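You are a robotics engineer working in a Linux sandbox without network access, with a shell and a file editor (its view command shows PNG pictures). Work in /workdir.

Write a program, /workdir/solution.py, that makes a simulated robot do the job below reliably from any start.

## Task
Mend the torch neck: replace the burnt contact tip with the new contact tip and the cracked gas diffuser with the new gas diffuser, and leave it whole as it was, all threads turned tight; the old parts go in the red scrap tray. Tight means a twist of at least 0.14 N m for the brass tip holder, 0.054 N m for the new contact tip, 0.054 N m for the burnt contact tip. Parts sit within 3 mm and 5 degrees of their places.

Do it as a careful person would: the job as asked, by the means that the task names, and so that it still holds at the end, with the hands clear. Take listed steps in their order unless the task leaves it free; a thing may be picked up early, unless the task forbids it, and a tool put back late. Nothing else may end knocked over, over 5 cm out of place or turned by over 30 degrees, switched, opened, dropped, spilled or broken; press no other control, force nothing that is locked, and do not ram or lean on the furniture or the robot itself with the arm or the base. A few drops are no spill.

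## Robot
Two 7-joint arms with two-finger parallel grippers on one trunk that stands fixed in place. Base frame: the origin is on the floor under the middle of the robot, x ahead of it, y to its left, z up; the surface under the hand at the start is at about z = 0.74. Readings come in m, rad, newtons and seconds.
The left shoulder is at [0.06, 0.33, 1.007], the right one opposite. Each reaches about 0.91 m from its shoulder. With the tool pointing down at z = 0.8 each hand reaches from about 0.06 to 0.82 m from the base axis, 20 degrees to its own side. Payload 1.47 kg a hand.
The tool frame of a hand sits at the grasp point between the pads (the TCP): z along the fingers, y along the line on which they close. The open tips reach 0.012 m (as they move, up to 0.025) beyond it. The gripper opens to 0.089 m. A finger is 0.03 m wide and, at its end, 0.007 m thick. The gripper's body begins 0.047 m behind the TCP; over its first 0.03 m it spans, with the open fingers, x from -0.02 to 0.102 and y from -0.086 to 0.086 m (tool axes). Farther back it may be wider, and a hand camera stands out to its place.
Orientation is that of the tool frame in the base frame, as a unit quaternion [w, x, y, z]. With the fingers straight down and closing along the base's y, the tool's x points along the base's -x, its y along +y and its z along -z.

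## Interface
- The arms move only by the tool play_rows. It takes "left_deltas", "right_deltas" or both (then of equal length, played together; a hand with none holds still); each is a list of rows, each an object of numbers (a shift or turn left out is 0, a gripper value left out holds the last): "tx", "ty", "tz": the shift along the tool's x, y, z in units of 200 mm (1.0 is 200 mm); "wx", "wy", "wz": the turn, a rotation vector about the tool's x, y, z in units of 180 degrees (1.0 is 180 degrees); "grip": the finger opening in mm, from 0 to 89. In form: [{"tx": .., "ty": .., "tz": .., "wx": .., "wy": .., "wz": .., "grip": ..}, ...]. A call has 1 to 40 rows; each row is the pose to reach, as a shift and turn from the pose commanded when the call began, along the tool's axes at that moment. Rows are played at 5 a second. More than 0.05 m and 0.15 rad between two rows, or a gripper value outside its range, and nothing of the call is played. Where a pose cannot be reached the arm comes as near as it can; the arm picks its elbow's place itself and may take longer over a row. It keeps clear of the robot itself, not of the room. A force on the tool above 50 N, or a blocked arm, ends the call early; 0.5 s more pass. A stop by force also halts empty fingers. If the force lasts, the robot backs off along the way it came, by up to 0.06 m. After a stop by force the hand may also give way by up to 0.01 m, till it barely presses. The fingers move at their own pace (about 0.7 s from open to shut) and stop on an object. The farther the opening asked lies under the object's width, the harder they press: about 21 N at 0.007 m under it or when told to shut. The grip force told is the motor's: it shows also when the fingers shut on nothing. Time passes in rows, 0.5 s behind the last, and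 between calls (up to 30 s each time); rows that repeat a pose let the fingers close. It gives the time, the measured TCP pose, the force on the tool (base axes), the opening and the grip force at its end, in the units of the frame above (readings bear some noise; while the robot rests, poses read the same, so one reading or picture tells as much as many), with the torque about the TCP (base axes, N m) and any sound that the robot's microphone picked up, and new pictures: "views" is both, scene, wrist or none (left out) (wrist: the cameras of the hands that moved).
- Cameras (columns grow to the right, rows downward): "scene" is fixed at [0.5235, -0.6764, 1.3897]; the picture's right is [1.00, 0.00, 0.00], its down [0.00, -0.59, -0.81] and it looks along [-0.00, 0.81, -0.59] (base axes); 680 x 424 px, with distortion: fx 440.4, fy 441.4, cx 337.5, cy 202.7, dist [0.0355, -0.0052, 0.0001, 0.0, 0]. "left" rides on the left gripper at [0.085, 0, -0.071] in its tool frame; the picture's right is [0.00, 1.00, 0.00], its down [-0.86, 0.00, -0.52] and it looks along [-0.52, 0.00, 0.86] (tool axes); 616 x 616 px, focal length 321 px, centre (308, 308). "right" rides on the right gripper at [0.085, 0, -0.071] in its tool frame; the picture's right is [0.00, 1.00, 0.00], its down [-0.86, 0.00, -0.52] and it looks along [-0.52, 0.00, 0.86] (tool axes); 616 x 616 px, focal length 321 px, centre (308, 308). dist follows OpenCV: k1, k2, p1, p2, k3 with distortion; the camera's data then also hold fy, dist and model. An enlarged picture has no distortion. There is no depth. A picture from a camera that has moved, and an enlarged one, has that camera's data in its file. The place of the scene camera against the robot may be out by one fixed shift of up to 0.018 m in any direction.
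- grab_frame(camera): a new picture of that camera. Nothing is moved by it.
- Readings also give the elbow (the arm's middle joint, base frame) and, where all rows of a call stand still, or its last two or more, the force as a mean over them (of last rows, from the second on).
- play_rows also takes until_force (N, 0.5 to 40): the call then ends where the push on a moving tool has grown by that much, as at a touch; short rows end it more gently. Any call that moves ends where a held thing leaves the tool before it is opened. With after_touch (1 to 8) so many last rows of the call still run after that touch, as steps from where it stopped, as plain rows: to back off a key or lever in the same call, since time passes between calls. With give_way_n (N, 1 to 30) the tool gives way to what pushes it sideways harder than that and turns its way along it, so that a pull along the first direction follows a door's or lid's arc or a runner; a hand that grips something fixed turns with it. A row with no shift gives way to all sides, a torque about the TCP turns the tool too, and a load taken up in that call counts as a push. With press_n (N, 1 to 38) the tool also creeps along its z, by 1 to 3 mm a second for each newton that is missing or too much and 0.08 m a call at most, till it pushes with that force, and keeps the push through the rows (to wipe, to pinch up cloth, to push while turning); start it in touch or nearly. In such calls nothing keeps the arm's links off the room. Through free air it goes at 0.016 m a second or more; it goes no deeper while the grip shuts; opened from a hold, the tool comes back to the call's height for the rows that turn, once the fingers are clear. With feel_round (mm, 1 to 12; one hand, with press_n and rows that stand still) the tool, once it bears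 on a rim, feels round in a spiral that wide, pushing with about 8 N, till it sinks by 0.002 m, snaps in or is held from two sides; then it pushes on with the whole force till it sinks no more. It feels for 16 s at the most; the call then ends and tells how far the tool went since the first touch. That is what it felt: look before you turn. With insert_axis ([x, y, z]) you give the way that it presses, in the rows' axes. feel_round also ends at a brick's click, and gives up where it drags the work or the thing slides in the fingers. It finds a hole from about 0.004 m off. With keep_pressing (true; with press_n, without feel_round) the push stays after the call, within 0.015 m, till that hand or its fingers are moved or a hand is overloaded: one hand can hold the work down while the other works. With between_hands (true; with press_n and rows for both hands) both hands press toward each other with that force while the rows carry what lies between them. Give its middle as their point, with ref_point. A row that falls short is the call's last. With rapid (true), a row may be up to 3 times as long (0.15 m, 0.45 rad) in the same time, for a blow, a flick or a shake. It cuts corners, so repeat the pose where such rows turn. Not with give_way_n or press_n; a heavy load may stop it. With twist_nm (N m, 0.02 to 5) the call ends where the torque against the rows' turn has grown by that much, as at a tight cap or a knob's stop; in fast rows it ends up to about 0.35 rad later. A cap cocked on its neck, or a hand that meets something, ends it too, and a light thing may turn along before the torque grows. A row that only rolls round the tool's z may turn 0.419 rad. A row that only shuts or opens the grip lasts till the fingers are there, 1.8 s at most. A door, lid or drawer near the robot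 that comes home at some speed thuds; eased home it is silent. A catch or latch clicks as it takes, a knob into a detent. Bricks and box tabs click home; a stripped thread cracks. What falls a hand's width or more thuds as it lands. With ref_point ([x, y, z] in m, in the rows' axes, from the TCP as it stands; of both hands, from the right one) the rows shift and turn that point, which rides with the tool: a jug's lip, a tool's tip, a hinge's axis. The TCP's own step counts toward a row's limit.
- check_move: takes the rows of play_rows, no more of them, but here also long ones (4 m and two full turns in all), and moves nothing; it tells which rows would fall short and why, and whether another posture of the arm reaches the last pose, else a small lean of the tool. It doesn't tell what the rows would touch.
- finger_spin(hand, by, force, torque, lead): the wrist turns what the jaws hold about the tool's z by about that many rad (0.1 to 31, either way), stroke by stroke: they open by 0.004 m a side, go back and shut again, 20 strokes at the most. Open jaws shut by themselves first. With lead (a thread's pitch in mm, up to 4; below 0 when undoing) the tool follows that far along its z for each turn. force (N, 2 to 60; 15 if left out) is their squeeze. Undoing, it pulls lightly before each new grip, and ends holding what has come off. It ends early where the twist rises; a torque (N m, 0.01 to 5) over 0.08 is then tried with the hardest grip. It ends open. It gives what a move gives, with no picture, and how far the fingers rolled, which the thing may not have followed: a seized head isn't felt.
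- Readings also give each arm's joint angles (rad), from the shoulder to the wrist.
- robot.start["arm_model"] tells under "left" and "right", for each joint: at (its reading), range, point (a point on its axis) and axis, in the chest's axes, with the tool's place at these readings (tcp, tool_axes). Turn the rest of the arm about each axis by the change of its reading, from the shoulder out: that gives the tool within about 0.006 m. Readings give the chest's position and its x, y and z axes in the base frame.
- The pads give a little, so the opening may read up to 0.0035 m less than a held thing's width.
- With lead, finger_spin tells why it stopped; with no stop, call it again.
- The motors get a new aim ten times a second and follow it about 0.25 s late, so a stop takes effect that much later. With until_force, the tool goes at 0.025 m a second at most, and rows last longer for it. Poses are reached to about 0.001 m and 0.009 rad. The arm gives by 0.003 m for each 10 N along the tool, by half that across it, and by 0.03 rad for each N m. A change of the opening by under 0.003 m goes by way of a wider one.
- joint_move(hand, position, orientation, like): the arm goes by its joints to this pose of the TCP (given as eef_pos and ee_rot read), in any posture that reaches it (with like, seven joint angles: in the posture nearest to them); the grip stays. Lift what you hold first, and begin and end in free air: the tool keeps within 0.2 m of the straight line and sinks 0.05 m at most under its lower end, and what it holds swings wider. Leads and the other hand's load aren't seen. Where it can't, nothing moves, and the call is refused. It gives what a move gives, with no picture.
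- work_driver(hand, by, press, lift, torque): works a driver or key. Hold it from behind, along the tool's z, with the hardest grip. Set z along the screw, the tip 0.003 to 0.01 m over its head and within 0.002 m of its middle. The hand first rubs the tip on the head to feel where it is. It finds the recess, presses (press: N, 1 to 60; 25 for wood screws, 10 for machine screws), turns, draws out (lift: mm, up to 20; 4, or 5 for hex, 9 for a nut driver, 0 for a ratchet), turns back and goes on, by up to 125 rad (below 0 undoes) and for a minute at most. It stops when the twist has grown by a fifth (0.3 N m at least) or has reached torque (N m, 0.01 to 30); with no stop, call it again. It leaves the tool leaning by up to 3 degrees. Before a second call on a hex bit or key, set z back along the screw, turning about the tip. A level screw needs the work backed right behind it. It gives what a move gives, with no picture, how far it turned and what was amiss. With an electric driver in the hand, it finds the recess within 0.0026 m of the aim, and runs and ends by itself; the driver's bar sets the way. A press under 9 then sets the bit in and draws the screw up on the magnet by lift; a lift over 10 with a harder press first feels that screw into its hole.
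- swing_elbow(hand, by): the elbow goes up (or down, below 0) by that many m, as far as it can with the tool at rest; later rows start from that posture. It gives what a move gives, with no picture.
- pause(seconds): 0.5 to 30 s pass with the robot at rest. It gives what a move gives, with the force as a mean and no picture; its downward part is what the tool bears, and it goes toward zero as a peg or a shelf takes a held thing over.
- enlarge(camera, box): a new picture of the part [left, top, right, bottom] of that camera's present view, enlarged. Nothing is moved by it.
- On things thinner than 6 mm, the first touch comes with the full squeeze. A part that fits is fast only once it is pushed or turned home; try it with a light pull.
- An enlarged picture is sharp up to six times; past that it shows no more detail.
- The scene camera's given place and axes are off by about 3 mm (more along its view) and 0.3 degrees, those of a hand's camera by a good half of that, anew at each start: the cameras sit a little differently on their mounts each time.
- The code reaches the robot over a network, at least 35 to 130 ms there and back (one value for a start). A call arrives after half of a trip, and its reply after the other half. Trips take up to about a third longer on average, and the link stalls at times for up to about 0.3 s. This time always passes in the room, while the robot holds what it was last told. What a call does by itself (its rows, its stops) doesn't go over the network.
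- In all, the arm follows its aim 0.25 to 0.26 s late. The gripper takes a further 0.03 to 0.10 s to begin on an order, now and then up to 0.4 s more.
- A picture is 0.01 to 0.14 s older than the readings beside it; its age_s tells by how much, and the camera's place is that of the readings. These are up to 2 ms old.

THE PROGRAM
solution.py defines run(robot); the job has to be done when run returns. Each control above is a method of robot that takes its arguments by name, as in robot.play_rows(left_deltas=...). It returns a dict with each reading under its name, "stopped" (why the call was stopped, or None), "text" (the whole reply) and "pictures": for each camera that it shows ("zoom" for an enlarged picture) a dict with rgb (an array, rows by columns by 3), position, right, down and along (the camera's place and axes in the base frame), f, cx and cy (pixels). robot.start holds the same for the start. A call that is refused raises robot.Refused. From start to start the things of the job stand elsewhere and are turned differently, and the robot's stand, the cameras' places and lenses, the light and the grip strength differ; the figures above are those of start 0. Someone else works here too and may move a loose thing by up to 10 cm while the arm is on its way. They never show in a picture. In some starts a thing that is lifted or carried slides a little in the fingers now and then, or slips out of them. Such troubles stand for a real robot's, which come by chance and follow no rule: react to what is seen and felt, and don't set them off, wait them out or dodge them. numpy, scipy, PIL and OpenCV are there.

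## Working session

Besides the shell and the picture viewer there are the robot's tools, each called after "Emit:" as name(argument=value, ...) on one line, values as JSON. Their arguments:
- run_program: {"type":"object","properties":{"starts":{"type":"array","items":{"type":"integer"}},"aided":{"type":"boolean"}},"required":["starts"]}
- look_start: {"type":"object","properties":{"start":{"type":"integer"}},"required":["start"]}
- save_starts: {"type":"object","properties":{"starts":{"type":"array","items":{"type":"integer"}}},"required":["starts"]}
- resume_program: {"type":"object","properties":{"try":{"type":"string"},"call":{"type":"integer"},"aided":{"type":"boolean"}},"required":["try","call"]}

Start 0 reads:
t: 0.0
left_eef_pos: [0.3991, 0.2347, 1.1019]
left_ee_rot: [0.0, 0.0, 1.0, 0.0]
left_force: [0.6, -0.8, -0.2]
left_torque: [0.02, -0.02, 0.0]
left_gripper_width: 0.0889
left_gripper_force: 0.0
left_joint angles: [1.48, -0.724, -0.792, 2.028, -0.492, 1.658, -2.356]
left_elbow: [0.0803, 0.5008, 1.2504]
right_eef_pos: [0.3667, -0.1377, 1.1759]
right_ee_rot: [0.0, 0.0, 1.0, 0.0]
right_force: [0.3, 0.0, 0.3]
right_torque: [-0.02, 0.0, -0.03]
right_gripper_width: 0.0889
right_gripper_force: 0.2
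right_joint angles: [1.009, -0.349, -0.333, 1.763, -0.113, 1.709, -2.464]
right_elbow: [0.0473, -0.3843, 1.2966]
chest position: [-0.0001, -0.0, 1.0071]
chest axes: [[1.0, 0.0004, 0.0], [-0.0004, 1.0, 0.0], [0.0, 0.0, 1.0]]
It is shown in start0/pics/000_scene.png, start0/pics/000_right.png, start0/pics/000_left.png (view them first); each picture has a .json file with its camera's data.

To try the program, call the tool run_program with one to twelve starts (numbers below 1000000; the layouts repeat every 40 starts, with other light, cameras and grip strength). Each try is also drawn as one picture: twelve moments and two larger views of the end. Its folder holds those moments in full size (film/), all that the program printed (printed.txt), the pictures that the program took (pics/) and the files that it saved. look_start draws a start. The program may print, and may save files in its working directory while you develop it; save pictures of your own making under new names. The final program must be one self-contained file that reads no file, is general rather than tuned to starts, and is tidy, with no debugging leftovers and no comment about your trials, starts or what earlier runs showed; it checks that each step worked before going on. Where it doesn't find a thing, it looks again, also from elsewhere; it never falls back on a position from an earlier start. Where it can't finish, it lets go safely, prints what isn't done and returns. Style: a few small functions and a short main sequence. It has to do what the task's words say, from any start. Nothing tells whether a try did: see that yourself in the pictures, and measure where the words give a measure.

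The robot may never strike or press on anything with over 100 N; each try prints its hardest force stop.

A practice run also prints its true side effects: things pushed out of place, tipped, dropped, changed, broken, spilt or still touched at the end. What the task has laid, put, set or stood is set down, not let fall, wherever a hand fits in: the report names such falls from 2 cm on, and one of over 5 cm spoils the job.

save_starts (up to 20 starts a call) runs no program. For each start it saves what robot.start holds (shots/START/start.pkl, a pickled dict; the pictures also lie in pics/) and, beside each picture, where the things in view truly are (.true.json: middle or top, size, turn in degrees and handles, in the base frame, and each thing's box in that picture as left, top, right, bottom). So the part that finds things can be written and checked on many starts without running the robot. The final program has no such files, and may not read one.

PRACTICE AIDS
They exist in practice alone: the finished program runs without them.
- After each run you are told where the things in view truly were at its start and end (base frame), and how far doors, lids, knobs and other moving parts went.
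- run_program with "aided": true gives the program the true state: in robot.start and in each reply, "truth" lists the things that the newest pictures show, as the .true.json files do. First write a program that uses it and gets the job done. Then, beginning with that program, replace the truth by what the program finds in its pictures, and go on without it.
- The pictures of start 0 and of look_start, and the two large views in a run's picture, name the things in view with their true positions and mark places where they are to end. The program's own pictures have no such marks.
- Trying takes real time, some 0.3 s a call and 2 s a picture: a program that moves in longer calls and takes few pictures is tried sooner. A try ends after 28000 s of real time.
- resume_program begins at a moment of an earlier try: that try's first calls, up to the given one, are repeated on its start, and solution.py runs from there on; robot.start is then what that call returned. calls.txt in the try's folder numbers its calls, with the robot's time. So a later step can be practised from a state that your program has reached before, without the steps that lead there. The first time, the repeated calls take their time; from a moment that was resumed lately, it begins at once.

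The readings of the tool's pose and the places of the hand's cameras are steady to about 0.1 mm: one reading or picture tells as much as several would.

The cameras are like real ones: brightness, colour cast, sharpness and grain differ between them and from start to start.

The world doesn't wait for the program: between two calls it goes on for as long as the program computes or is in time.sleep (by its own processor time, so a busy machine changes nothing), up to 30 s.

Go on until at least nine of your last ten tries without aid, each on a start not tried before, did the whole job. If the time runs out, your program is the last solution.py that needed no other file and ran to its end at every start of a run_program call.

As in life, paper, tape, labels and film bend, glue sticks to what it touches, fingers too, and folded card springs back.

```bash
cd /workdir; ls -laR . | head -50; for f in start0/pics/*.json; do echo $f; cat $f; echo; done; nproc; free -g; python3 -V
```

```text
.:
total 16
drwxr-xr-x  4 agent agent 4096 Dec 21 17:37 .
drwxr-xr-x 22 root  root  4096 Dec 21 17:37 ..
drwxr-xr-x  2 agent agent 4096 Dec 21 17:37 pics
drwxr-xr-x  3 agent agent 4096 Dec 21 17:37 start0

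./pics:
total 8
drwxr-xr-x 2 agent agent 4096 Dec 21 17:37 .
drwxr-xr-x 4 agent agent 4096 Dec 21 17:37 ..

./start0:
total 12
drwxr-xr-x 3 agent agent 4096 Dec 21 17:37 .
drwxr-xr-x 4 agent agent 4096 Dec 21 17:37 ..
drwxr-xr-x 2 agent agent 4096 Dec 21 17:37 pics

./start0/pics:
total 1128
drwxr-xr-x 2 agent agent   4096 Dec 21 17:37 .
drwxr-xr-x 3 agent agent   4096 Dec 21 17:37 ..
-rw-r--r-- 1 agent agent    197 Jan  1  1970 000_left.json
-rw-r--r-- 1 agent agent 395687 Jan  1  1970 000_left.png
-rw-r--r-- 1 agent agent    198 Jan  1  1970 000_right.json
-rw-r--r-- 1 agent agent 386877 Jan  1  1970 000_right.png
-rw-r--r-- 1 agent agent    268 Jan  1  1970 000_scene.json
-rw-r--r-- 1 agent agent 347673 Jan  1  1970 000_scene.png
start0/pics/000_left.json
{"position": [0.3133, 0.2342, 1.1733], "right": [-0.0012, 1.0, -0.0014], "down": [0.8567, 0.0017, 0.5158], "along": [0.5158, -0.0004, -0.8567], "f": 321.4, "cx": 308.0, "cy": 308.0, "age_s": 0.039}
start0/pics/000_right.json
{"position": [0.2817, -0.1379, 1.2458], "right": [-0.0011, 1.0, -0.0015], "down": [0.8566, 0.0017, 0.5159], "along": [0.5159, -0.0007, -0.8566], "f": 321.4, "cx": 308.0, "cy": 308.0, "age_s": 0.024}
start0/pics/000_scene.json
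{"position": [0.5235, -0.6764, 1.3897], "right": [1.0, 0.0007, 0.0], "down": [0.0004, -0.589, -0.8082], "along": [-0.0006, 0.8082, -0.589], "f": 440.4, "cx": 337.5, "cy": 202.7, "fy": 441.4, "dist": [0.0355, -0.0052, 0.0001, 0.0, 0], "model": "radial", "age_s": 0.076}
2
               total        used        free      shared  buff/cache   available
Mem:               3           0           3           0           0           3
Swap:              0           0           0
Python 3.13.15
```

View /workdir/start0/pics/000_scene.png

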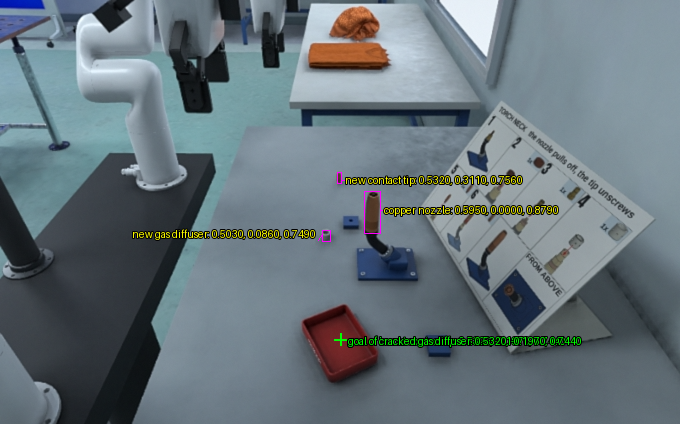

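View /workdir/start0/pics/000_right.png

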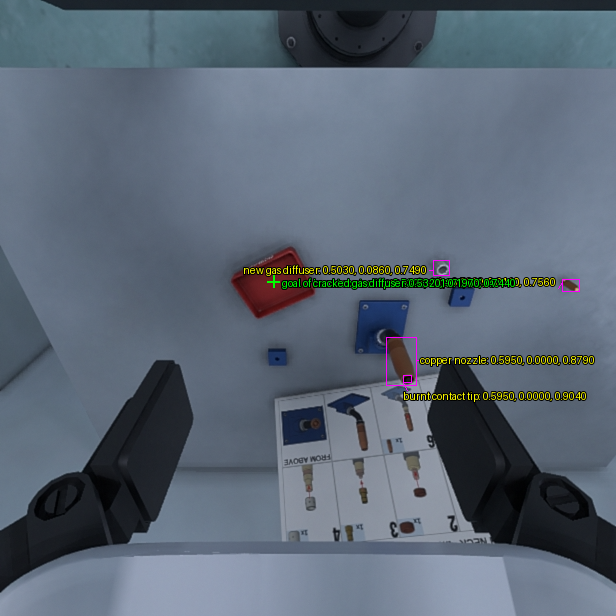

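View /workdir/start0/pics/000_left.png

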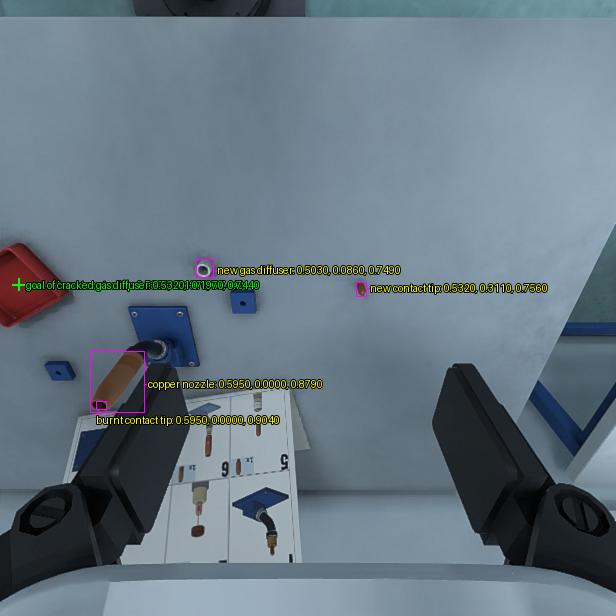

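Emit:
save_starts(starts=[0,1,2,3,4,5,6,7,8,9,10,11,12,13,14,15,16,17,18,19])

```text
shots/0: start.pkl, pics/000_scene.true.json, pics/000_right.true.json, pics/000_left.true.json
shots/1: start.pkl, pics/000_scene.true.json, pics/000_right.true.json, pics/000_left.true.json
shots/2: start.pkl, pics/000_scene.true.json, pics/000_right.true.json, pics/000_left.true.json
shots/3: start.pkl, pics/000_scene.true.json, pics/000_right.true.json, pics/000_left.true.json
shots/4: start.pkl, pics/000_scene.true.json, pics/000_right.true.json, pics/000_left.true.json
shots/5: start.pkl, pics/000_scene.true.json, pics/000_right.true.json, pics/000_left.true.json
shots/6: start.pkl, pics/000_scene.true.json, pics/000_right.true.json, pics/000_left.true.json
shots/7: start.pkl, pics/000_scene.true.json, pics/000_right.true.json, pics/000_left.true.json
shots/8: start.pkl, pics/000_scene.true.json, pics/000_right.true.json, pics/000_left.true.json
shots/9: start.pkl, pics/000_scene.true.json, pics/000_right.true.json, pics/000_left.true.json
shots/10: start.pkl, pics/000_scene.true.json, pics/000_right.true.json, pics/000_left.true.json
shots/11: start.pkl, pics/000_scene.true.json, pics/000_right.true.json, pics/000_left.true.json
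shots/12: start.pkl, pics/000_scene.true.json, pics/000_right.true.json, pics/000_left.true.json
shots/13: start.pkl, pics/000_scene.true.json, pics/000_right.true.json, pics/000_left.true.json
shots/14: start.pkl, pics/000_scene.true.json, pics/000_right.true.json, pics/000_left.true.json
shots/15: start.pkl, pics/000_scene.true.json, pics/000_right.true.json, pics/000_left.true.json
shots/16: start.pkl, pics/000_scene.true.json, pics/000_right.true.json, pics/000_left.true.json
shots/17: start.pkl, pics/000_scene.true.json, pics/000_right.true.json, pics/000_left.true.json
shots/18: start.pkl, pics/000_scene.true.json, pics/000_right.true.json, pics/000_left.true.json
shots/19: start.pkl, pics/000_scene.true.json, pics/000_right.true.json, pics/000_left.true.json
```

Emit:
look_start(start=1)

```text
t: 0.0
left_eef_pos: [0.3439, 0.1871, 1.2001]
left_ee_rot: [0.0, -0.001, 1.0, 0.0]
left_force: [0.0, -0.1, -0.4]
left_torque: [-0.01, 0.02, 0.0]
left_gripper_width: 0.0885
left_gripper_force: 0.0
left_joint angles: [0.874, -0.456, -0.267, 1.775, -0.119, 1.805, -2.534]
left_elbow: [0.0178, 0.405, 1.2916]
right_eef_pos: [0.384, -0.076, 1.1841]
right_ee_rot: [0.0, 0.0, 1.0, 0.0]
right_force: [-0.5, 0.2, 0.0]
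right_torque: [0.05, -0.01, -0.01]
right_gripper_width: 0.0888
right_gripper_force: 0.1
right_joint angles: [0.599, -0.15, 0.058, 1.574, 0.009, 1.716, -2.485]
right_elbow: [0.064, -0.3235, 1.305]
chest position: [-0.0001, 0.0001, 1.007]
chest axes: [[1.0, 0.0004, 0.0], [-0.0004, 1.0, 0.0], [0.0, 0.0, 1.0]]
pictures: runs/002_start1/pics/000_scene.png, runs/002_start1/pics/000_right.png, runs/002_start1/pics/000_left.png
```

```bash
cd /workdir; ls shots/0 shots/0/pics; cat shots/0/pics/000_scene.true.json; echo; cat shots/0/pics/000_right.true.json; python3 -c "
import pickle
d=pickle.load(open('shots/0/start.pkl','rb'))
for k,v in d.items():
    if k=='pictures':
        for c,p in v.items(): print(c,{a:(b.shape if hasattr(b,'shape') else b) for a,b in p.items()})
    else: print(k,repr(v))
"; pip list 2>/dev/null
```

```text
shots/0:
pics
start.pkl

shots/0/pics:
000_left.json
000_left.png
000_left.true.json
000_right.json
000_right.png
000_right.true.json
000_scene.json
000_scene.png
000_scene.true.json
{"time_s": 0.0, "things": [{"name": "new gas diffuser", "centre": [0.503, 0.086, 0.749], "size": [0.019, 0.019, 0.018], "yaw": 62.0, "tilt": 0, "foot_top_z": [0.74, 0.758], "box": [322, 230, 330, 241]}, {"name": "new contact tip", "centre": [0.532, 0.311, 0.756], "size": [0.012, 0.012, 0.033], "yaw": -14.0, "tilt": 0, "foot_top_z": [0.74, 0.773], "box": [337, 172, 341, 183]}, {"name": "copper nozzle", "centre": [0.595, 0.0, 0.879], "size": [0.026, 0.026, 0.081], "yaw": -90.0, "tilt": 0, "foot_top_z": [0.838, 0.919], "box": [364, 191, 380, 233]}, {"name": "burnt contact tip", "centre": [0.595, 0.0, 0.904], "size": [0.012, 0.012, 0.033], "yaw": -90.0, "tilt": 0, "foot_top_z": [0.887, 0.92]}, {"name": "neck scrap tray", "top": [0.532, -0.197, 0.744], "size": [0.114, 0.084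], "yaw": -63.0}]}
{"time_s": 0.0, "things": [{"name": "new gas diffuser", "centre": [0.503, 0.086, 0.749], "size": [0.019, 0.019, 0.018], "yaw": 62.0, "tilt": 0, "foot_top_z": [0.74, 0.758], "box": [433, 260, 449, 275]}, {"name": "new contact tip", "centre": [0.532, 0.311, 0.756], "size": [0.012, 0.012, 0.033], "yaw": -14.0, "tilt": 0, "foot_top_z": [0.74, 0.773], "box": [562, 279, 579, 291]}, {"name": "copper nozzle", "centre": [0.595, 0.0, 0.879], "size": [0.026, 0.026, 0.081], "yaw": -90.0, "tilt": 0, "foot_top_z": [0.838, 0.919], "box": [386, 337, 416, 385]}, {"name": "burnt contact tip", "centre": [0.595, 0.0, 0.904], "size": [0.012, 0.012, 0.033], "yaw": -90.0, "tilt": 0, "foot_top_z": [0.887, 0.92], "box": [403, 375, 411, 382]}, {"name": "neck scrap tray", "top": [0.532, -0.197, 0.744], "size": [0.114, 0.084], "yaw": -63.0}]}stopped None
text 't: 0.0\nleft_eef_pos: [0.3991, 0.2347, 1.1019]\nleft_ee_rot: [0.0, 0.0, 1.0, 0.0]\nleft_force: [0.6, -0.8, -0.2]\nleft_torque: [0.02, -0.02, 0.0]\nleft_gripper_width: 0.0889\nleft_gripper_force: 0.0\nleft_joint angles: [1.48, -0.724, -0.792, 2.028, -0.492, 1.658, -2.356]\nleft_elbow: [0.0803, 0.5008, 1.2504]\nright_eef_pos: [0.3667, -0.1377, 1.1759]\nright_ee_rot: [0.0, 0.0, 1.0, 0.0]\nright_force: [0.3, 0.0, 0.3]\nright_torque: [-0.02, 0.0, -0.03]\nright_gripper_width: 0.0889\nright_gripper_force: 0.2\nright_joint angles: [1.009, -0.349, -0.333, 1.763, -0.113, 1.709, -2.464]\nright_elbow: [0.0473, -0.3843, 1.2966]\nchest position: [-0.0001, -0.0, 1.0071]\nchest axes: [[1.0, 0.0004, 0.0], [-0.0004, 1.0, 0.0], [0.0, 0.0, 1.0]]'
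t 0.0
left_eef_pos [0.3991, 0.2347, 1.1019]
left_ee_rot [0.0, 0.0, 1.0, 0.0]
left_force [0.6, -0.8, -0.2]
left_torque [0.02, -0.02, 0.0]
left_gripper_width 0.0889
left_gripper_force 0.0
left_joint angles [1.48, -0.724, -0.792, 2.028, -0.492, 1.658, -2.356]
left_elbow [0.0803, 0.5008, 1.2504]
right_eef_pos [0.3667, -0.1377, 1.1759]
right_ee_rot [0.0, 0.0, 1.0, 0.0]
right_force [0.3, 0.0, 0.3]
right_torque [-0.02, 0.0, -0.03]
right_gripper_width 0.0889
right_gripper_force 0.2
right_joint angles [1.009, -0.349, -0.333, 1.763, -0.113, 1.709, -2.464]
right_elbow [0.0473, -0.3843, 1.2966]
chest position [-0.0001, -0.0, 1.0071]
chest axes [[1.0, 0.0004, 0.0], [-0.0004, 1.0, 0.0], [0.0, 0.0, 1.0]]
scene {'position': (3,), 'right': (3,), 'down': (3,), 'along': (3,), 'f': 440.4, 'cx': 337.5, 'cy': 202.7, 'fy': 441.4, 'dist': (5,), 'model': 'radial', 'age_s': 0.076, 'rgb': (424, 680, 3)}
right {'position': (3,), 'right': (3,), 'down': (3,), 'along': (3,), 'f': 321.4, 'cx': 308.0, 'cy': 308.0, 'age_s': 0.024, 'rgb': (616, 616, 3)}
left {'position': (3,), 'right': (3,), 'down': (3,), 'along': (3,), 'f': 321.4, 'cx': 308.0, 'cy': 308.0, 'age_s': 0.039, 'rgb': (616, 616, 3)}
arm_model {'left': {'at': [1.47986, -0.72379, -0.79186, 2.02825, -0.49271, 1.65771, -2.35689], 'range': [[-3.05433, 3.05433], [-2.02458, 2.05949], [-3.05433, 3.05433], [-0.05236, 3.15905], [-3.05433, 3.05433], [-1.65806, 3.10669], [-3.05433, 3.05433]], 'point': [[0.06, 0.33, 0.0], [0.06, 0.33, 0.0], [0.0424, 0.5232, 0.2195], [0.0821, 0.4991, 0.244], [0.3454, 0.2882, 0.3416], [0.3454, 0.2882, 0.3416], [0.3991, 0.2345, 0.2446]], 'axis': [[0.0, 0.0, -1.0], [0.9959, 0.0907, 0.0], [0.0601, -0.6595, -0.7493], [0.6512, 0.5948, -0.4713], [-0.7052, 0.7037, -0.0864], [0.7063, 0.7079, -0.0001], [0.0003, -0.0001, 1.0]], 'slides':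 [False, False, False, False, False, False, False], 'tcp': [0.3991, 0.2346, 0.0948], 'tool_axes': [[-1.0, -0.0004, 0.0003], [-0.0004, 1.0, 0.0001], [-0.0003, 0.0001, -1.0]]}, 'right': {'at': [1.0088, -0.34976, -0.33406, 1.76331, -0.11362, 1.7092, -2.46406], 'range': [[-3.05433, 3.05433], [-2.02458, 2.05949], [-3.05433, 3.05433], [-0.05236, 3.15905], [-3.05433, 3.05433], [-1.65806, 3.10669], [-3.05433, 3.05433]], 'point': [[0.06, -0.33, 0.0], [0.06, -0.33, 0.0], [0.0065, -0.415, 0.2753], [0.0459, -0.3847, 0.2923], [0.3074, -0.1855, 0.4158], [0.3074, -0.1855, 0.4158], [0.3665, -0.1378, 0.3188]], 'axis': [[0.0, 0.0, 1.0], [-0.8462, 0.5329, 0.0], [-0.1826, -0.29, 0.9395], [-0.6353, 0.7641, 0.1123], [0.7715, 0.6211, 0.138], [-0.6271, 0.7789, 0.0], [0.0, 0.0, -1.0]], 'slides': [False, False, False, False, False, False, False], 'tcp': [0.3665, -0.1378, 0.169], 'tool_axes': [[-1.0, -0.0004, 0.0], [-0.0004, 1.0, 0.0], [0.0, 0.0, -1.0]]}}
```

Emit:
save_starts(starts=[20,21,22,23,24,25,26,27,28,29,30,31,32,33,34,35,36,37,38,39])

```text
shots/20: start.pkl, pics/000_scene.true.json, pics/000_right.true.json, pics/000_left.true.json
shots/21: start.pkl, pics/000_scene.true.json, pics/000_right.true.json, pics/000_left.true.json
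shots/22: start.pkl, pics/000_scene.true.json, pics/000_right.true.json, pics/000_left.true.json
shots/23: start.pkl, pics/000_scene.true.json, pics/000_right.true.json, pics/000_left.true.json
shots/24: start.pkl, pics/000_scene.true.json, pics/000_right.true.json, pics/000_left.true.json
shots/25: start.pkl, pics/000_scene.true.json, pics/000_right.true.json, pics/000_left.true.json
shots/26: start.pkl, pics/000_scene.true.json, pics/000_right.true.json, pics/000_left.true.json
shots/27: start.pkl, pics/000_scene.true.json, pics/000_right.true.json, pics/000_left.true.json
shots/28: start.pkl, pics/000_scene.true.json, pics/000_right.true.json, pics/000_left.true.json
shots/29: start.pkl, pics/000_scene.true.json, pics/000_right.true.json, pics/000_left.true.json
shots/30: start.pkl, pics/000_scene.true.json, pics/000_right.true.json, pics/000_left.true.json
shots/31: start.pkl, pics/000_scene.true.json, pics/000_right.true.json, pics/000_left.true.json
shots/32: start.pkl, pics/000_scene.true.json, pics/000_right.true.json, pics/000_left.true.json
shots/33: start.pkl, pics/000_scene.true.json, pics/000_right.true.json, pics/000_left.true.json
shots/34: start.pkl, pics/000_scene.true.json, pics/000_right.true.json, pics/000_left.true.json
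shots/35: start.pkl, pics/000_scene.true.json, pics/000_right.true.json, pics/000_left.true.json
shots/36: start.pkl, pics/000_scene.true.json, pics/000_right.true.json, pics/000_left.true.json
shots/37: start.pkl, pics/000_scene.true.json, pics/000_right.true.json, pics/000_left.true.json
shots/38: start.pkl, pics/000_scene.true.json, pics/000_right.true.json, pics/000_left.true.json
shots/39: start.pkl, pics/000_scene.true.json, pics/000_right.true.json, pics/000_left.true.json
```

```bash
cd /workdir; mkdir -p tmp; cat > tmp/sheet.py <<'E'
import pickle, json, numpy as np, cv2, glob
for s in range(40):
    d=pickle.load(open(f'shots/{s}/start.pkl','rb'))
    th={}
    for c in ('scene','left','right'):
        for t in json.load(open(f'shots/{s}/pics/000_{c}.true.json'))['things']: th[t['name']]=t
    def g(n):
        t=th.get(n)
        if not t: return None
        return (t.get('centre') or t.get('top')), t['yaw'], t['size']
    print(s,'noz',g('copper nozzle'),'\n   dif',g('new gas diffuser'),'tip',g('new contact tip'),'tray',g('neck scrap tray'), [n for n in th if n not in('copper nozzle','new gas diffuser','new contact tip','neck scrap tray','burnt contact tip')], d['pictures']['scene']['position'])
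for k in range(0,40,12):
    ims=[pickle.load(open(f'shots/{s}/start.pkl','rb'))['pictures']['scene']['rgb'] for s in range(k,min(k+12,40))]
    ims=[cv2.resize(i,(680,424)) for i in ims]
    while len(ims)<12: ims.append(np.zeros_like(ims[0]))
    for i,im in enumerate(ims): cv2.putText(im,str(k+i),(5,25),0,1,(255,255,0),2)
    sh=np.vstack([np.hstack(ims[r*3:r*3+3]) for r in range(4)])
    cv2.imwrite(f'tmp/sheet{k}.png',sh[:,:,::-1])
E
python3 tmp/sheet.py
```

```text
0 noz ([0.595, 0.0, 0.879], -90.0, [0.026, 0.026, 0.081]) 
   dif ([0.503, 0.086, 0.749], 62.0, [0.019, 0.019, 0.018]) tip ([0.532, 0.311, 0.756], -14.0, [0.012, 0.012, 0.033]) tray ([0.532, -0.197, 0.744], -63.0, [0.114, 0.084]) [] [ 0.5235 -0.6764  1.3897]
1 noz ([0.545, 0.05, 0.879], -90.0, [0.026, 0.026, 0.081]) 
   dif ([0.478, 0.24, 0.749], 164.0, [0.019, 0.019, 0.018]) tip ([0.464, 0.095, 0.756], 133.0, [0.012, 0.012, 0.033]) tray ([0.564, -0.133, 0.744], -121.0, [0.114, 0.084]) [] [ 0.279  -0.6154  1.4289]
2 noz ([0.545, -0.1, 0.879], -90.0, [0.026, 0.026, 0.081]) 
   dif ([0.587, 0.014, 0.749], 79.0, [0.019, 0.019, 0.018]) tip ([0.554, -0.024, 0.756], -84.0, [0.012, 0.012, 0.033]) tray ([0.511, -0.304, 0.744], -55.0, [0.114, 0.084]) [] [0.1756 0.6094 1.8262]
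3 noz ([0.545, -0.05, 0.879], -90.0, [0.026, 0.026, 0.081]) 
   dif ([0.426, 0.224, 0.749], -69.0, [0.019, 0.019, 0.018]) tip ([0.471, -0.247, 0.756], 130.0, [0.012, 0.012, 0.033]) tray ([0.551, -0.256, 0.744], -86.0, [0.114, 0.084]) ['red scrap tray'] [0.2469 0.6607 1.3832]
4 noz ([0.595, -0.1, 0.879], -90.0, [0.026, 0.026, 0.081]) 
   dif ([0.496, 0.042, 0.749], 128.0, [0.019, 0.019, 0.018]) tip ([0.512, -0.158, 0.756], 90.0, [0.012, 0.012, 0.033]) tray ([0.595, -0.306, 0.744], -88.0, [0.114, 0.084]) [] [ 0.2478 -0.9563  1.8119]
5 noz ([0.595, 0.0, 0.879], -90.0, [0.026, 0.026, 0.081]) 
   dif ([0.454, -0.087, 0.749], 94.0, [0.019, 0.019, 0.018]) tip ([0.603, 0.241, 0.756], 54.0, [0.012, 0.012, 0.033]) tray ([0.617, -0.186, 0.744], -95.0, [0.114, 0.084]) [] [0.5245 0.6632 1.5129]
6 noz ([0.545, -0.05, 0.879], -90.0, [0.026, 0.026, 0.081]) 
   dif ([0.63, 0.051, 0.749], 58.0, [0.019, 0.019, 0.018]) tip ([0.637, -0.161, 0.756], -51.0, [0.012, 0.012, 0.033]) tray ([0.449, -0.23, 0.744], -125.0, [0.114, 0.084]) ['red scrap tray'] [ 0.3156 -0.0263  1.7508]
7 noz ([0.595, 0.1, 0.879], -90.0, [0.026, 0.026, 0.081]) 
   dif ([0.61, 0.248, 0.749], -107.0, [0.019, 0.019, 0.018]) tip ([0.68, 0.284, 0.756], -168.0, [0.012, 0.012, 0.033]) tray ([0.516, -0.032, 0.744], -88.0, [0.114, 0.084]) [] [ 0.3253 -0.7451  1.7375]
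8 noz ([0.545, -0.05, 0.879], -90.0, [0.026, 0.026, 0.081]) 
   dif ([0.43, 0.038, 0.749], -28.0, [0.019, 0.019, 0.018]) tip ([0.417, -0.137, 0.756], 21.0, [0.012, 0.012, 0.033]) tray ([0.53, -0.25, 0.744], -85.0, [0.114, 0.084]) [] [ 0.2923 -0.6245  1.581 ]
9 noz ([0.645, 0.05, 0.879], -90.0, [0.026, 0.026, 0.081]) 
   dif ([0.552, 0.084, 0.749], -128.0, [0.019, 0.019, 0.018]) tip ([0.649, -0.074, 0.756], -47.0, [0.012, 0.012, 0.033]) tray ([0.551, -0.094, 0.744], -19.0, [0.114, 0.084]) [] [ 0.4814 -0.4618  1.6087]
10 noz ([0.545, 0.05, 0.879], -90.0, [0.026, 0.026, 0.081]) 
   dif ([0.421, 0.26, 0.749], -25.0, [0.019, 0.019, 0.018]) tip ([0.531, -0.088, 0.756], 178.0, [0.012, 0.012, 0.033]) tray ([0.444, -0.081, 0.744], -90.0, [0.114, 0.084]) ['red scrap tray'] [0.3147 0.5789 1.607 ]
11 noz ([0.545, -0.1, 0.879], -90.0, [0.026, 0.026, 0.081]) 
   dif ([0.56, 0.143, 0.749], -101.0, [0.019, 0.019, 0.018]) tip ([0.461, -0.121, 0.756], -143.0, [0.012, 0.012, 0.033]) tray ([0.486, -0.286, 0.744], -125.0, [0.114, 0.084]) ['red scrap tray'] [0.2491 0.5565 1.4327]
12 noz ([0.545, -0.1, 0.879], -90.0, [0.026, 0.026, 0.081]) 
   dif ([0.377, 0.105, 0.749], 59.0, [0.019, 0.019, 0.018]) tip ([0.461, -0.098, 0.756], -145.0, [0.012, 0.012, 0.033]) tray ([0.465, -0.217, 0.744], -58.0, [0.114, 0.084]) ['red scrap tray'] [ 0.3503 -0.9003  1.41  ]
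13 noz ([0.545, -0.1, 0.879], -90.0, [0.026, 0.026, 0.081]) 
   dif ([0.455, 0.047, 0.749], 124.0, [0.019, 0.019, 0.018]) tip ([0.578, 0.093, 0.756], 107.0, [0.012, 0.012, 0.033]) tray ([0.548, -0.308, 0.744], -98.0, [0.114, 0.084]) [] [ 0.2863 -0.5656  1.6249]
14 noz ([0.645, -0.05, 0.879], -90.0, [0.026, 0.026, 0.081]) 
   dif ([0.655, 0.143, 0.749], -113.0, [0.019, 0.019, 0.018]) tip ([0.568, 0.046, 0.756], 85.0, [0.012, 0.012, 0.033]) tray ([0.564, -0.112, 0.744], -77.0, [0.114, 0.084]) [] [0.0355 0.8826 1.5149]
15 noz ([0.595, 0.0, 0.879], -90.0, [0.026, 0.026, 0.081]) 
   dif ([0.461, 0.1, 0.749], 14.0, [0.019, 0.019, 0.018]) tip ([0.578, 0.205, 0.756], 102.0, [0.012, 0.012, 0.033]) tray ([0.48, -0.009, 0.744], -94.0, [0.114, 0.084]) ['red scrap tray'] [ 0.2541 -0.6937  1.4614]
16 noz ([0.545, 0.0, 0.879], -90.0, [0.026, 0.026, 0.081]) 
   dif ([0.498, 0.182, 0.749], -110.0, [0.019, 0.019, 0.018]) tip ([0.453, 0.251, 0.756], -64.0, [0.012, 0.012, 0.033]) tray ([0.474, -0.165, 0.744], -86.0, [0.114, 0.084]) ['red scrap tray'] [ 0.3468 -0.6534  1.4922]
17 noz ([0.545, -0.05, 0.879], -90.0, [0.026, 0.026, 0.081]) 
   dif ([0.61, 0.112, 0.749], -110.0, [0.019, 0.019, 0.018]) tip ([0.593, -0.119, 0.746], 1.0, [0.012, 0.012, 0.033]) tray ([0.551, -0.246, 0.744], -106.0, [0.114, 0.084]) ['red scrap tray'] [ 0.2932 -0.212   1.7177]
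18 noz ([0.545, 0.1, 0.879], -90.0, [0.026, 0.026, 0.081]) 
   dif ([0.592, -0.015, 0.749], -110.0, [0.019, 0.019, 0.018]) tip ([0.451, 0.219, 0.756], 113.0, [0.012, 0.012, 0.033]) tray ([0.497, -0.027, 0.744], -113.0, [0.114, 0.084]) ['red scrap tray'] [ 0.2523 -0.5147  1.4561]
19 noz ([0.595, -0.1, 0.879], -90.0, [0.026, 0.026, 0.081]) 
   dif ([0.618, 0.125, 0.749], 51.0, [0.019, 0.019, 0.018]) tip ([0.697, 0.056, 0.756], -42.0, [0.012, 0.012, 0.033]) tray ([0.496, -0.204, 0.744], -109.0, [0.114, 0.084]) [] [0.4744 0.551  1.5101]
20 noz ([0.595, 0.1, 0.879], -90.0, [0.026, 0.026, 0.081]) 
   dif ([0.536, 0.013, 0.749], 39.0, [0.019, 0.019, 0.018]) tip ([0.473, 0.128, 0.756], -165.0, [0.012, 0.012, 0.033]) tray ([0.518, -0.09, 0.744], -111.0, [0.114, 0.084]) ['red scrap tray'] [ 0.5064 -0.4479  1.6339]
21 noz ([0.545, 0.0, 0.879], -90.0, [0.026, 0.026, 0.081]) 
   dif ([0.606, -0.099, 0.749], 1.0, [0.019, 0.019, 0.018]) tip ([0.574, 0.075, 0.756], 165.0, [0.012, 0.012, 0.033]) tray ([0.431, -0.096, 0.744], -68.0, [0.114, 0.084]) [] [0.3226 0.507  1.6209]
22 noz ([0.645, 0.05, 0.879], -90.0, [0.026, 0.026, 0.081]) 
   dif ([0.562, 0.266, 0.749], -6.0, [0.019, 0.019, 0.018]) tip ([0.544, 0.019, 0.756], 70.0, [0.012, 0.012, 0.033]) tray ([0.639, -0.108, 0.744], -113.0, [0.114, 0.084]) [] [ 0.3841 -0.5827  1.4237]
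23 noz ([0.545, 0.05, 0.879], -90.0, [0.026, 0.026, 0.081]) 
   dif ([0.477, 0.036, 0.749], 45.0, [0.019, 0.019, 0.018]) tip ([0.605, -0.018, 0.756], -100.0, [0.012, 0.012, 0.033]) tray ([0.5, -0.164, 0.744], -116.0, [0.114, 0.084]) ['red scrap tray'] [0.0512 0.9178 1.5587]
24 noz ([0.545, 0.1, 0.879], -90.0, [0.026, 0.026, 0.081]) 
   dif ([0.592, -0.006, 0.749], 29.0, [0.019, 0.019, 0.018]) tip ([0.644, 0.225, 0.756], 159.0, [0.012, 0.012, 0.033]) tray ([0.515, -0.121, 0.744], -76.0, [0.114, 0.084]) [] [ 0.2831 -0.3835  1.6274]
25 noz ([0.545, 0.0, 0.879], -90.0, [0.026, 0.026, 0.081]) 
   dif ([0.489, 0.006, 0.749], -101.0, [0.019, 0.019, 0.018]) tip ([0.624, 0.22, 0.756], -153.0, [0.012, 0.012, 0.033]) tray ([0.487, -0.17, 0.744], -76.0, [0.114, 0.084]) ['red scrap tray'] [ 0.1808 -0.9023  1.6027]
26 noz ([0.645, 0.05, 0.879], -90.0, [0.026, 0.026, 0.081]) 
   dif ([0.498, 0.314, 0.749], 18.0, [0.019, 0.019, 0.018]) tip ([0.508, 0.25, 0.756], 77.0, [0.012, 0.012, 0.033]) tray ([0.546, -0.026, 0.744], -83.0, [0.114, 0.084]) [] [ 0.3137 -0.5068  1.5771]
27 noz ([0.545, -0.1, 0.879], -90.0, [0.026, 0.026, 0.081]) 
   dif ([0.559, 0.203, 0.749], -129.0, [0.019, 0.019, 0.018]) tip ([0.5, -0.202, 0.756], -114.0, [0.012, 0.012, 0.033]) tray ([0.532, -0.314, 0.744], -118.0, [0.114, 0.084]) [] [ 0.1362 -0.5502  1.5788]
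28 noz ([0.645, 0.1, 0.879], -90.0, [0.026, 0.026, 0.081]) 
   dif ([0.544, 0.104, 0.749], -94.0, [0.019, 0.019, 0.018]) tip ([0.547, -0.002, 0.756], -6.0, [0.012, 0.012, 0.033]) tray ([0.642, -0.044, 0.744], -110.0, [0.114, 0.084]) [] [ 0.2277 -0.4314  1.5052]
29 noz ([0.545, 0.05, 0.879], -90.0, [0.026, 0.026, 0.081]) 
   dif ([0.521, 0.268, 0.749], -26.0, [0.019, 0.019, 0.018]) tip ([0.477, 0.026, 0.756], -28.0, [0.012, 0.012, 0.033]) tray ([0.562, -0.155, 0.744], -95.0, [0.114, 0.084]) ['red scrap tray'] [ 0.3997 -0.5039  1.5826]
30 noz ([0.595, 0.0, 0.879], -90.0, [0.026, 0.026, 0.081]) 
   dif ([0.696, 0.12, 0.749], 27.0, [0.019, 0.019, 0.018]) tip ([0.603, 0.098, 0.756], 39.0, [0.012, 0.012, 0.033]) tray ([0.498, -0.093, 0.744], -82.0, [0.114, 0.084]) [] [ 0.3934 -0.5176  1.6257]
31 noz ([0.595, -0.05, 0.879], -90.0, [0.026, 0.026, 0.081]) 
   dif ([0.525, -0.104, 0.749], -132.0, [0.019, 0.019, 0.018]) tip ([0.4, -0.023, 0.756], 118.0, [0.012, 0.012, 0.033]) tray ([0.581, -0.229, 0.744], -54.0, [0.114, 0.084]) [] [ 0.1037 -0.7968  1.8622]
32 noz ([0.545, -0.05, 0.879], -90.0, [0.026, 0.026, 0.081]) 
   dif ([0.619, 0.081, 0.749], -34.0, [0.019, 0.019, 0.018]) tip ([0.609, -0.152, 0.756], -148.0, [0.012, 0.012, 0.033]) tray ([0.542, -0.267, 0.744], -72.0, [0.114, 0.084]) [] [0.3213 0.3019 1.6034]
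33 noz ([0.645, -0.05, 0.879], -90.0, [0.026, 0.026, 0.081]) 
   dif ([0.599, -0.113, 0.749], -103.0, [0.019, 0.019, 0.018]) tip ([0.544, 0.234, 0.756], 30.0, [0.012, 0.012, 0.033]) tray ([0.644, -0.256, 0.744], -68.0, [0.114, 0.084]) [] [ 0.4191 -0.1964  1.7744]
34 noz ([0.595, 0.0, 0.879], -90.0, [0.026, 0.026, 0.081]) 
   dif ([0.619, 0.341, 0.749], -155.0, [0.019, 0.019, 0.018]) tip ([0.666, 0.104, 0.756], -34.0, [0.012, 0.012, 0.033]) tray ([0.48, -0.11, 0.744], 111.0, [0.114, 0.084]) ['red scrap tray'] [ 0.483  -0.6954  1.4895]
35 noz ([0.595, 0.0, 0.879], -90.0, [0.026, 0.026, 0.081]) 
   dif ([0.665, 0.118, 0.749], -170.0, [0.019, 0.019, 0.018]) tip ([0.454, -0.011, 0.756], -174.0, [0.012, 0.012, 0.033]) tray ([0.585, -0.133, 0.744], -115.0, [0.114, 0.084]) [] [ 0.3555 -0.5722  1.5328]
36 noz ([0.545, 0.0, 0.879], -90.0, [0.026, 0.026, 0.081]) 
   dif ([0.405, 0.063, 0.749], 13.0, [0.019, 0.019, 0.018]) tip ([0.581, 0.085, 0.756], 8.0, [0.012, 0.012, 0.033]) tray ([0.541, -0.115, 0.744], 152.0, [0.114, 0.084]) ['red scrap tray'] [0.3958 0.491  1.6445]
37 noz ([0.545, 0.05, 0.879], -90.0, [0.026, 0.026, 0.081]) 
   dif ([0.367, 0.187, 0.749], 173.0, [0.019, 0.019, 0.018]) tip ([0.496, 0.336, 0.756], 32.0, [0.012, 0.012, 0.033]) tray ([0.516, -0.171, 0.744], -102.0, [0.114, 0.084]) ['red scrap tray'] [ 0.1694 -0.6307  1.4534]
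38 noz ([0.545, 0.1, 0.879], -90.0, [0.026, 0.026, 0.081]) 
   dif ([0.544, 0.393, 0.749], -66.0, [0.019, 0.019, 0.018]) tip ([0.634, 0.217, 0.756], 64.0, [0.012, 0.012, 0.033]) tray ([0.397, 0.043, 0.744], -74.0, [0.114, 0.084]) ['red scrap tray'] [0.0268 0.7894 1.4088]
39 noz ([0.545, -0.05, 0.879], -90.0, [0.026, 0.026, 0.081]) 
   dif ([0.434, 0.117, 0.749], 176.0, [0.019, 0.019, 0.018]) tip ([0.615, 0.083, 0.756], 28.0, [0.012, 0.012, 0.033]) tray ([0.504, -0.235, 0.744], 159.0, [0.114, 0.084]) [] [ 0.1628 -0.5312  1.5552]
```

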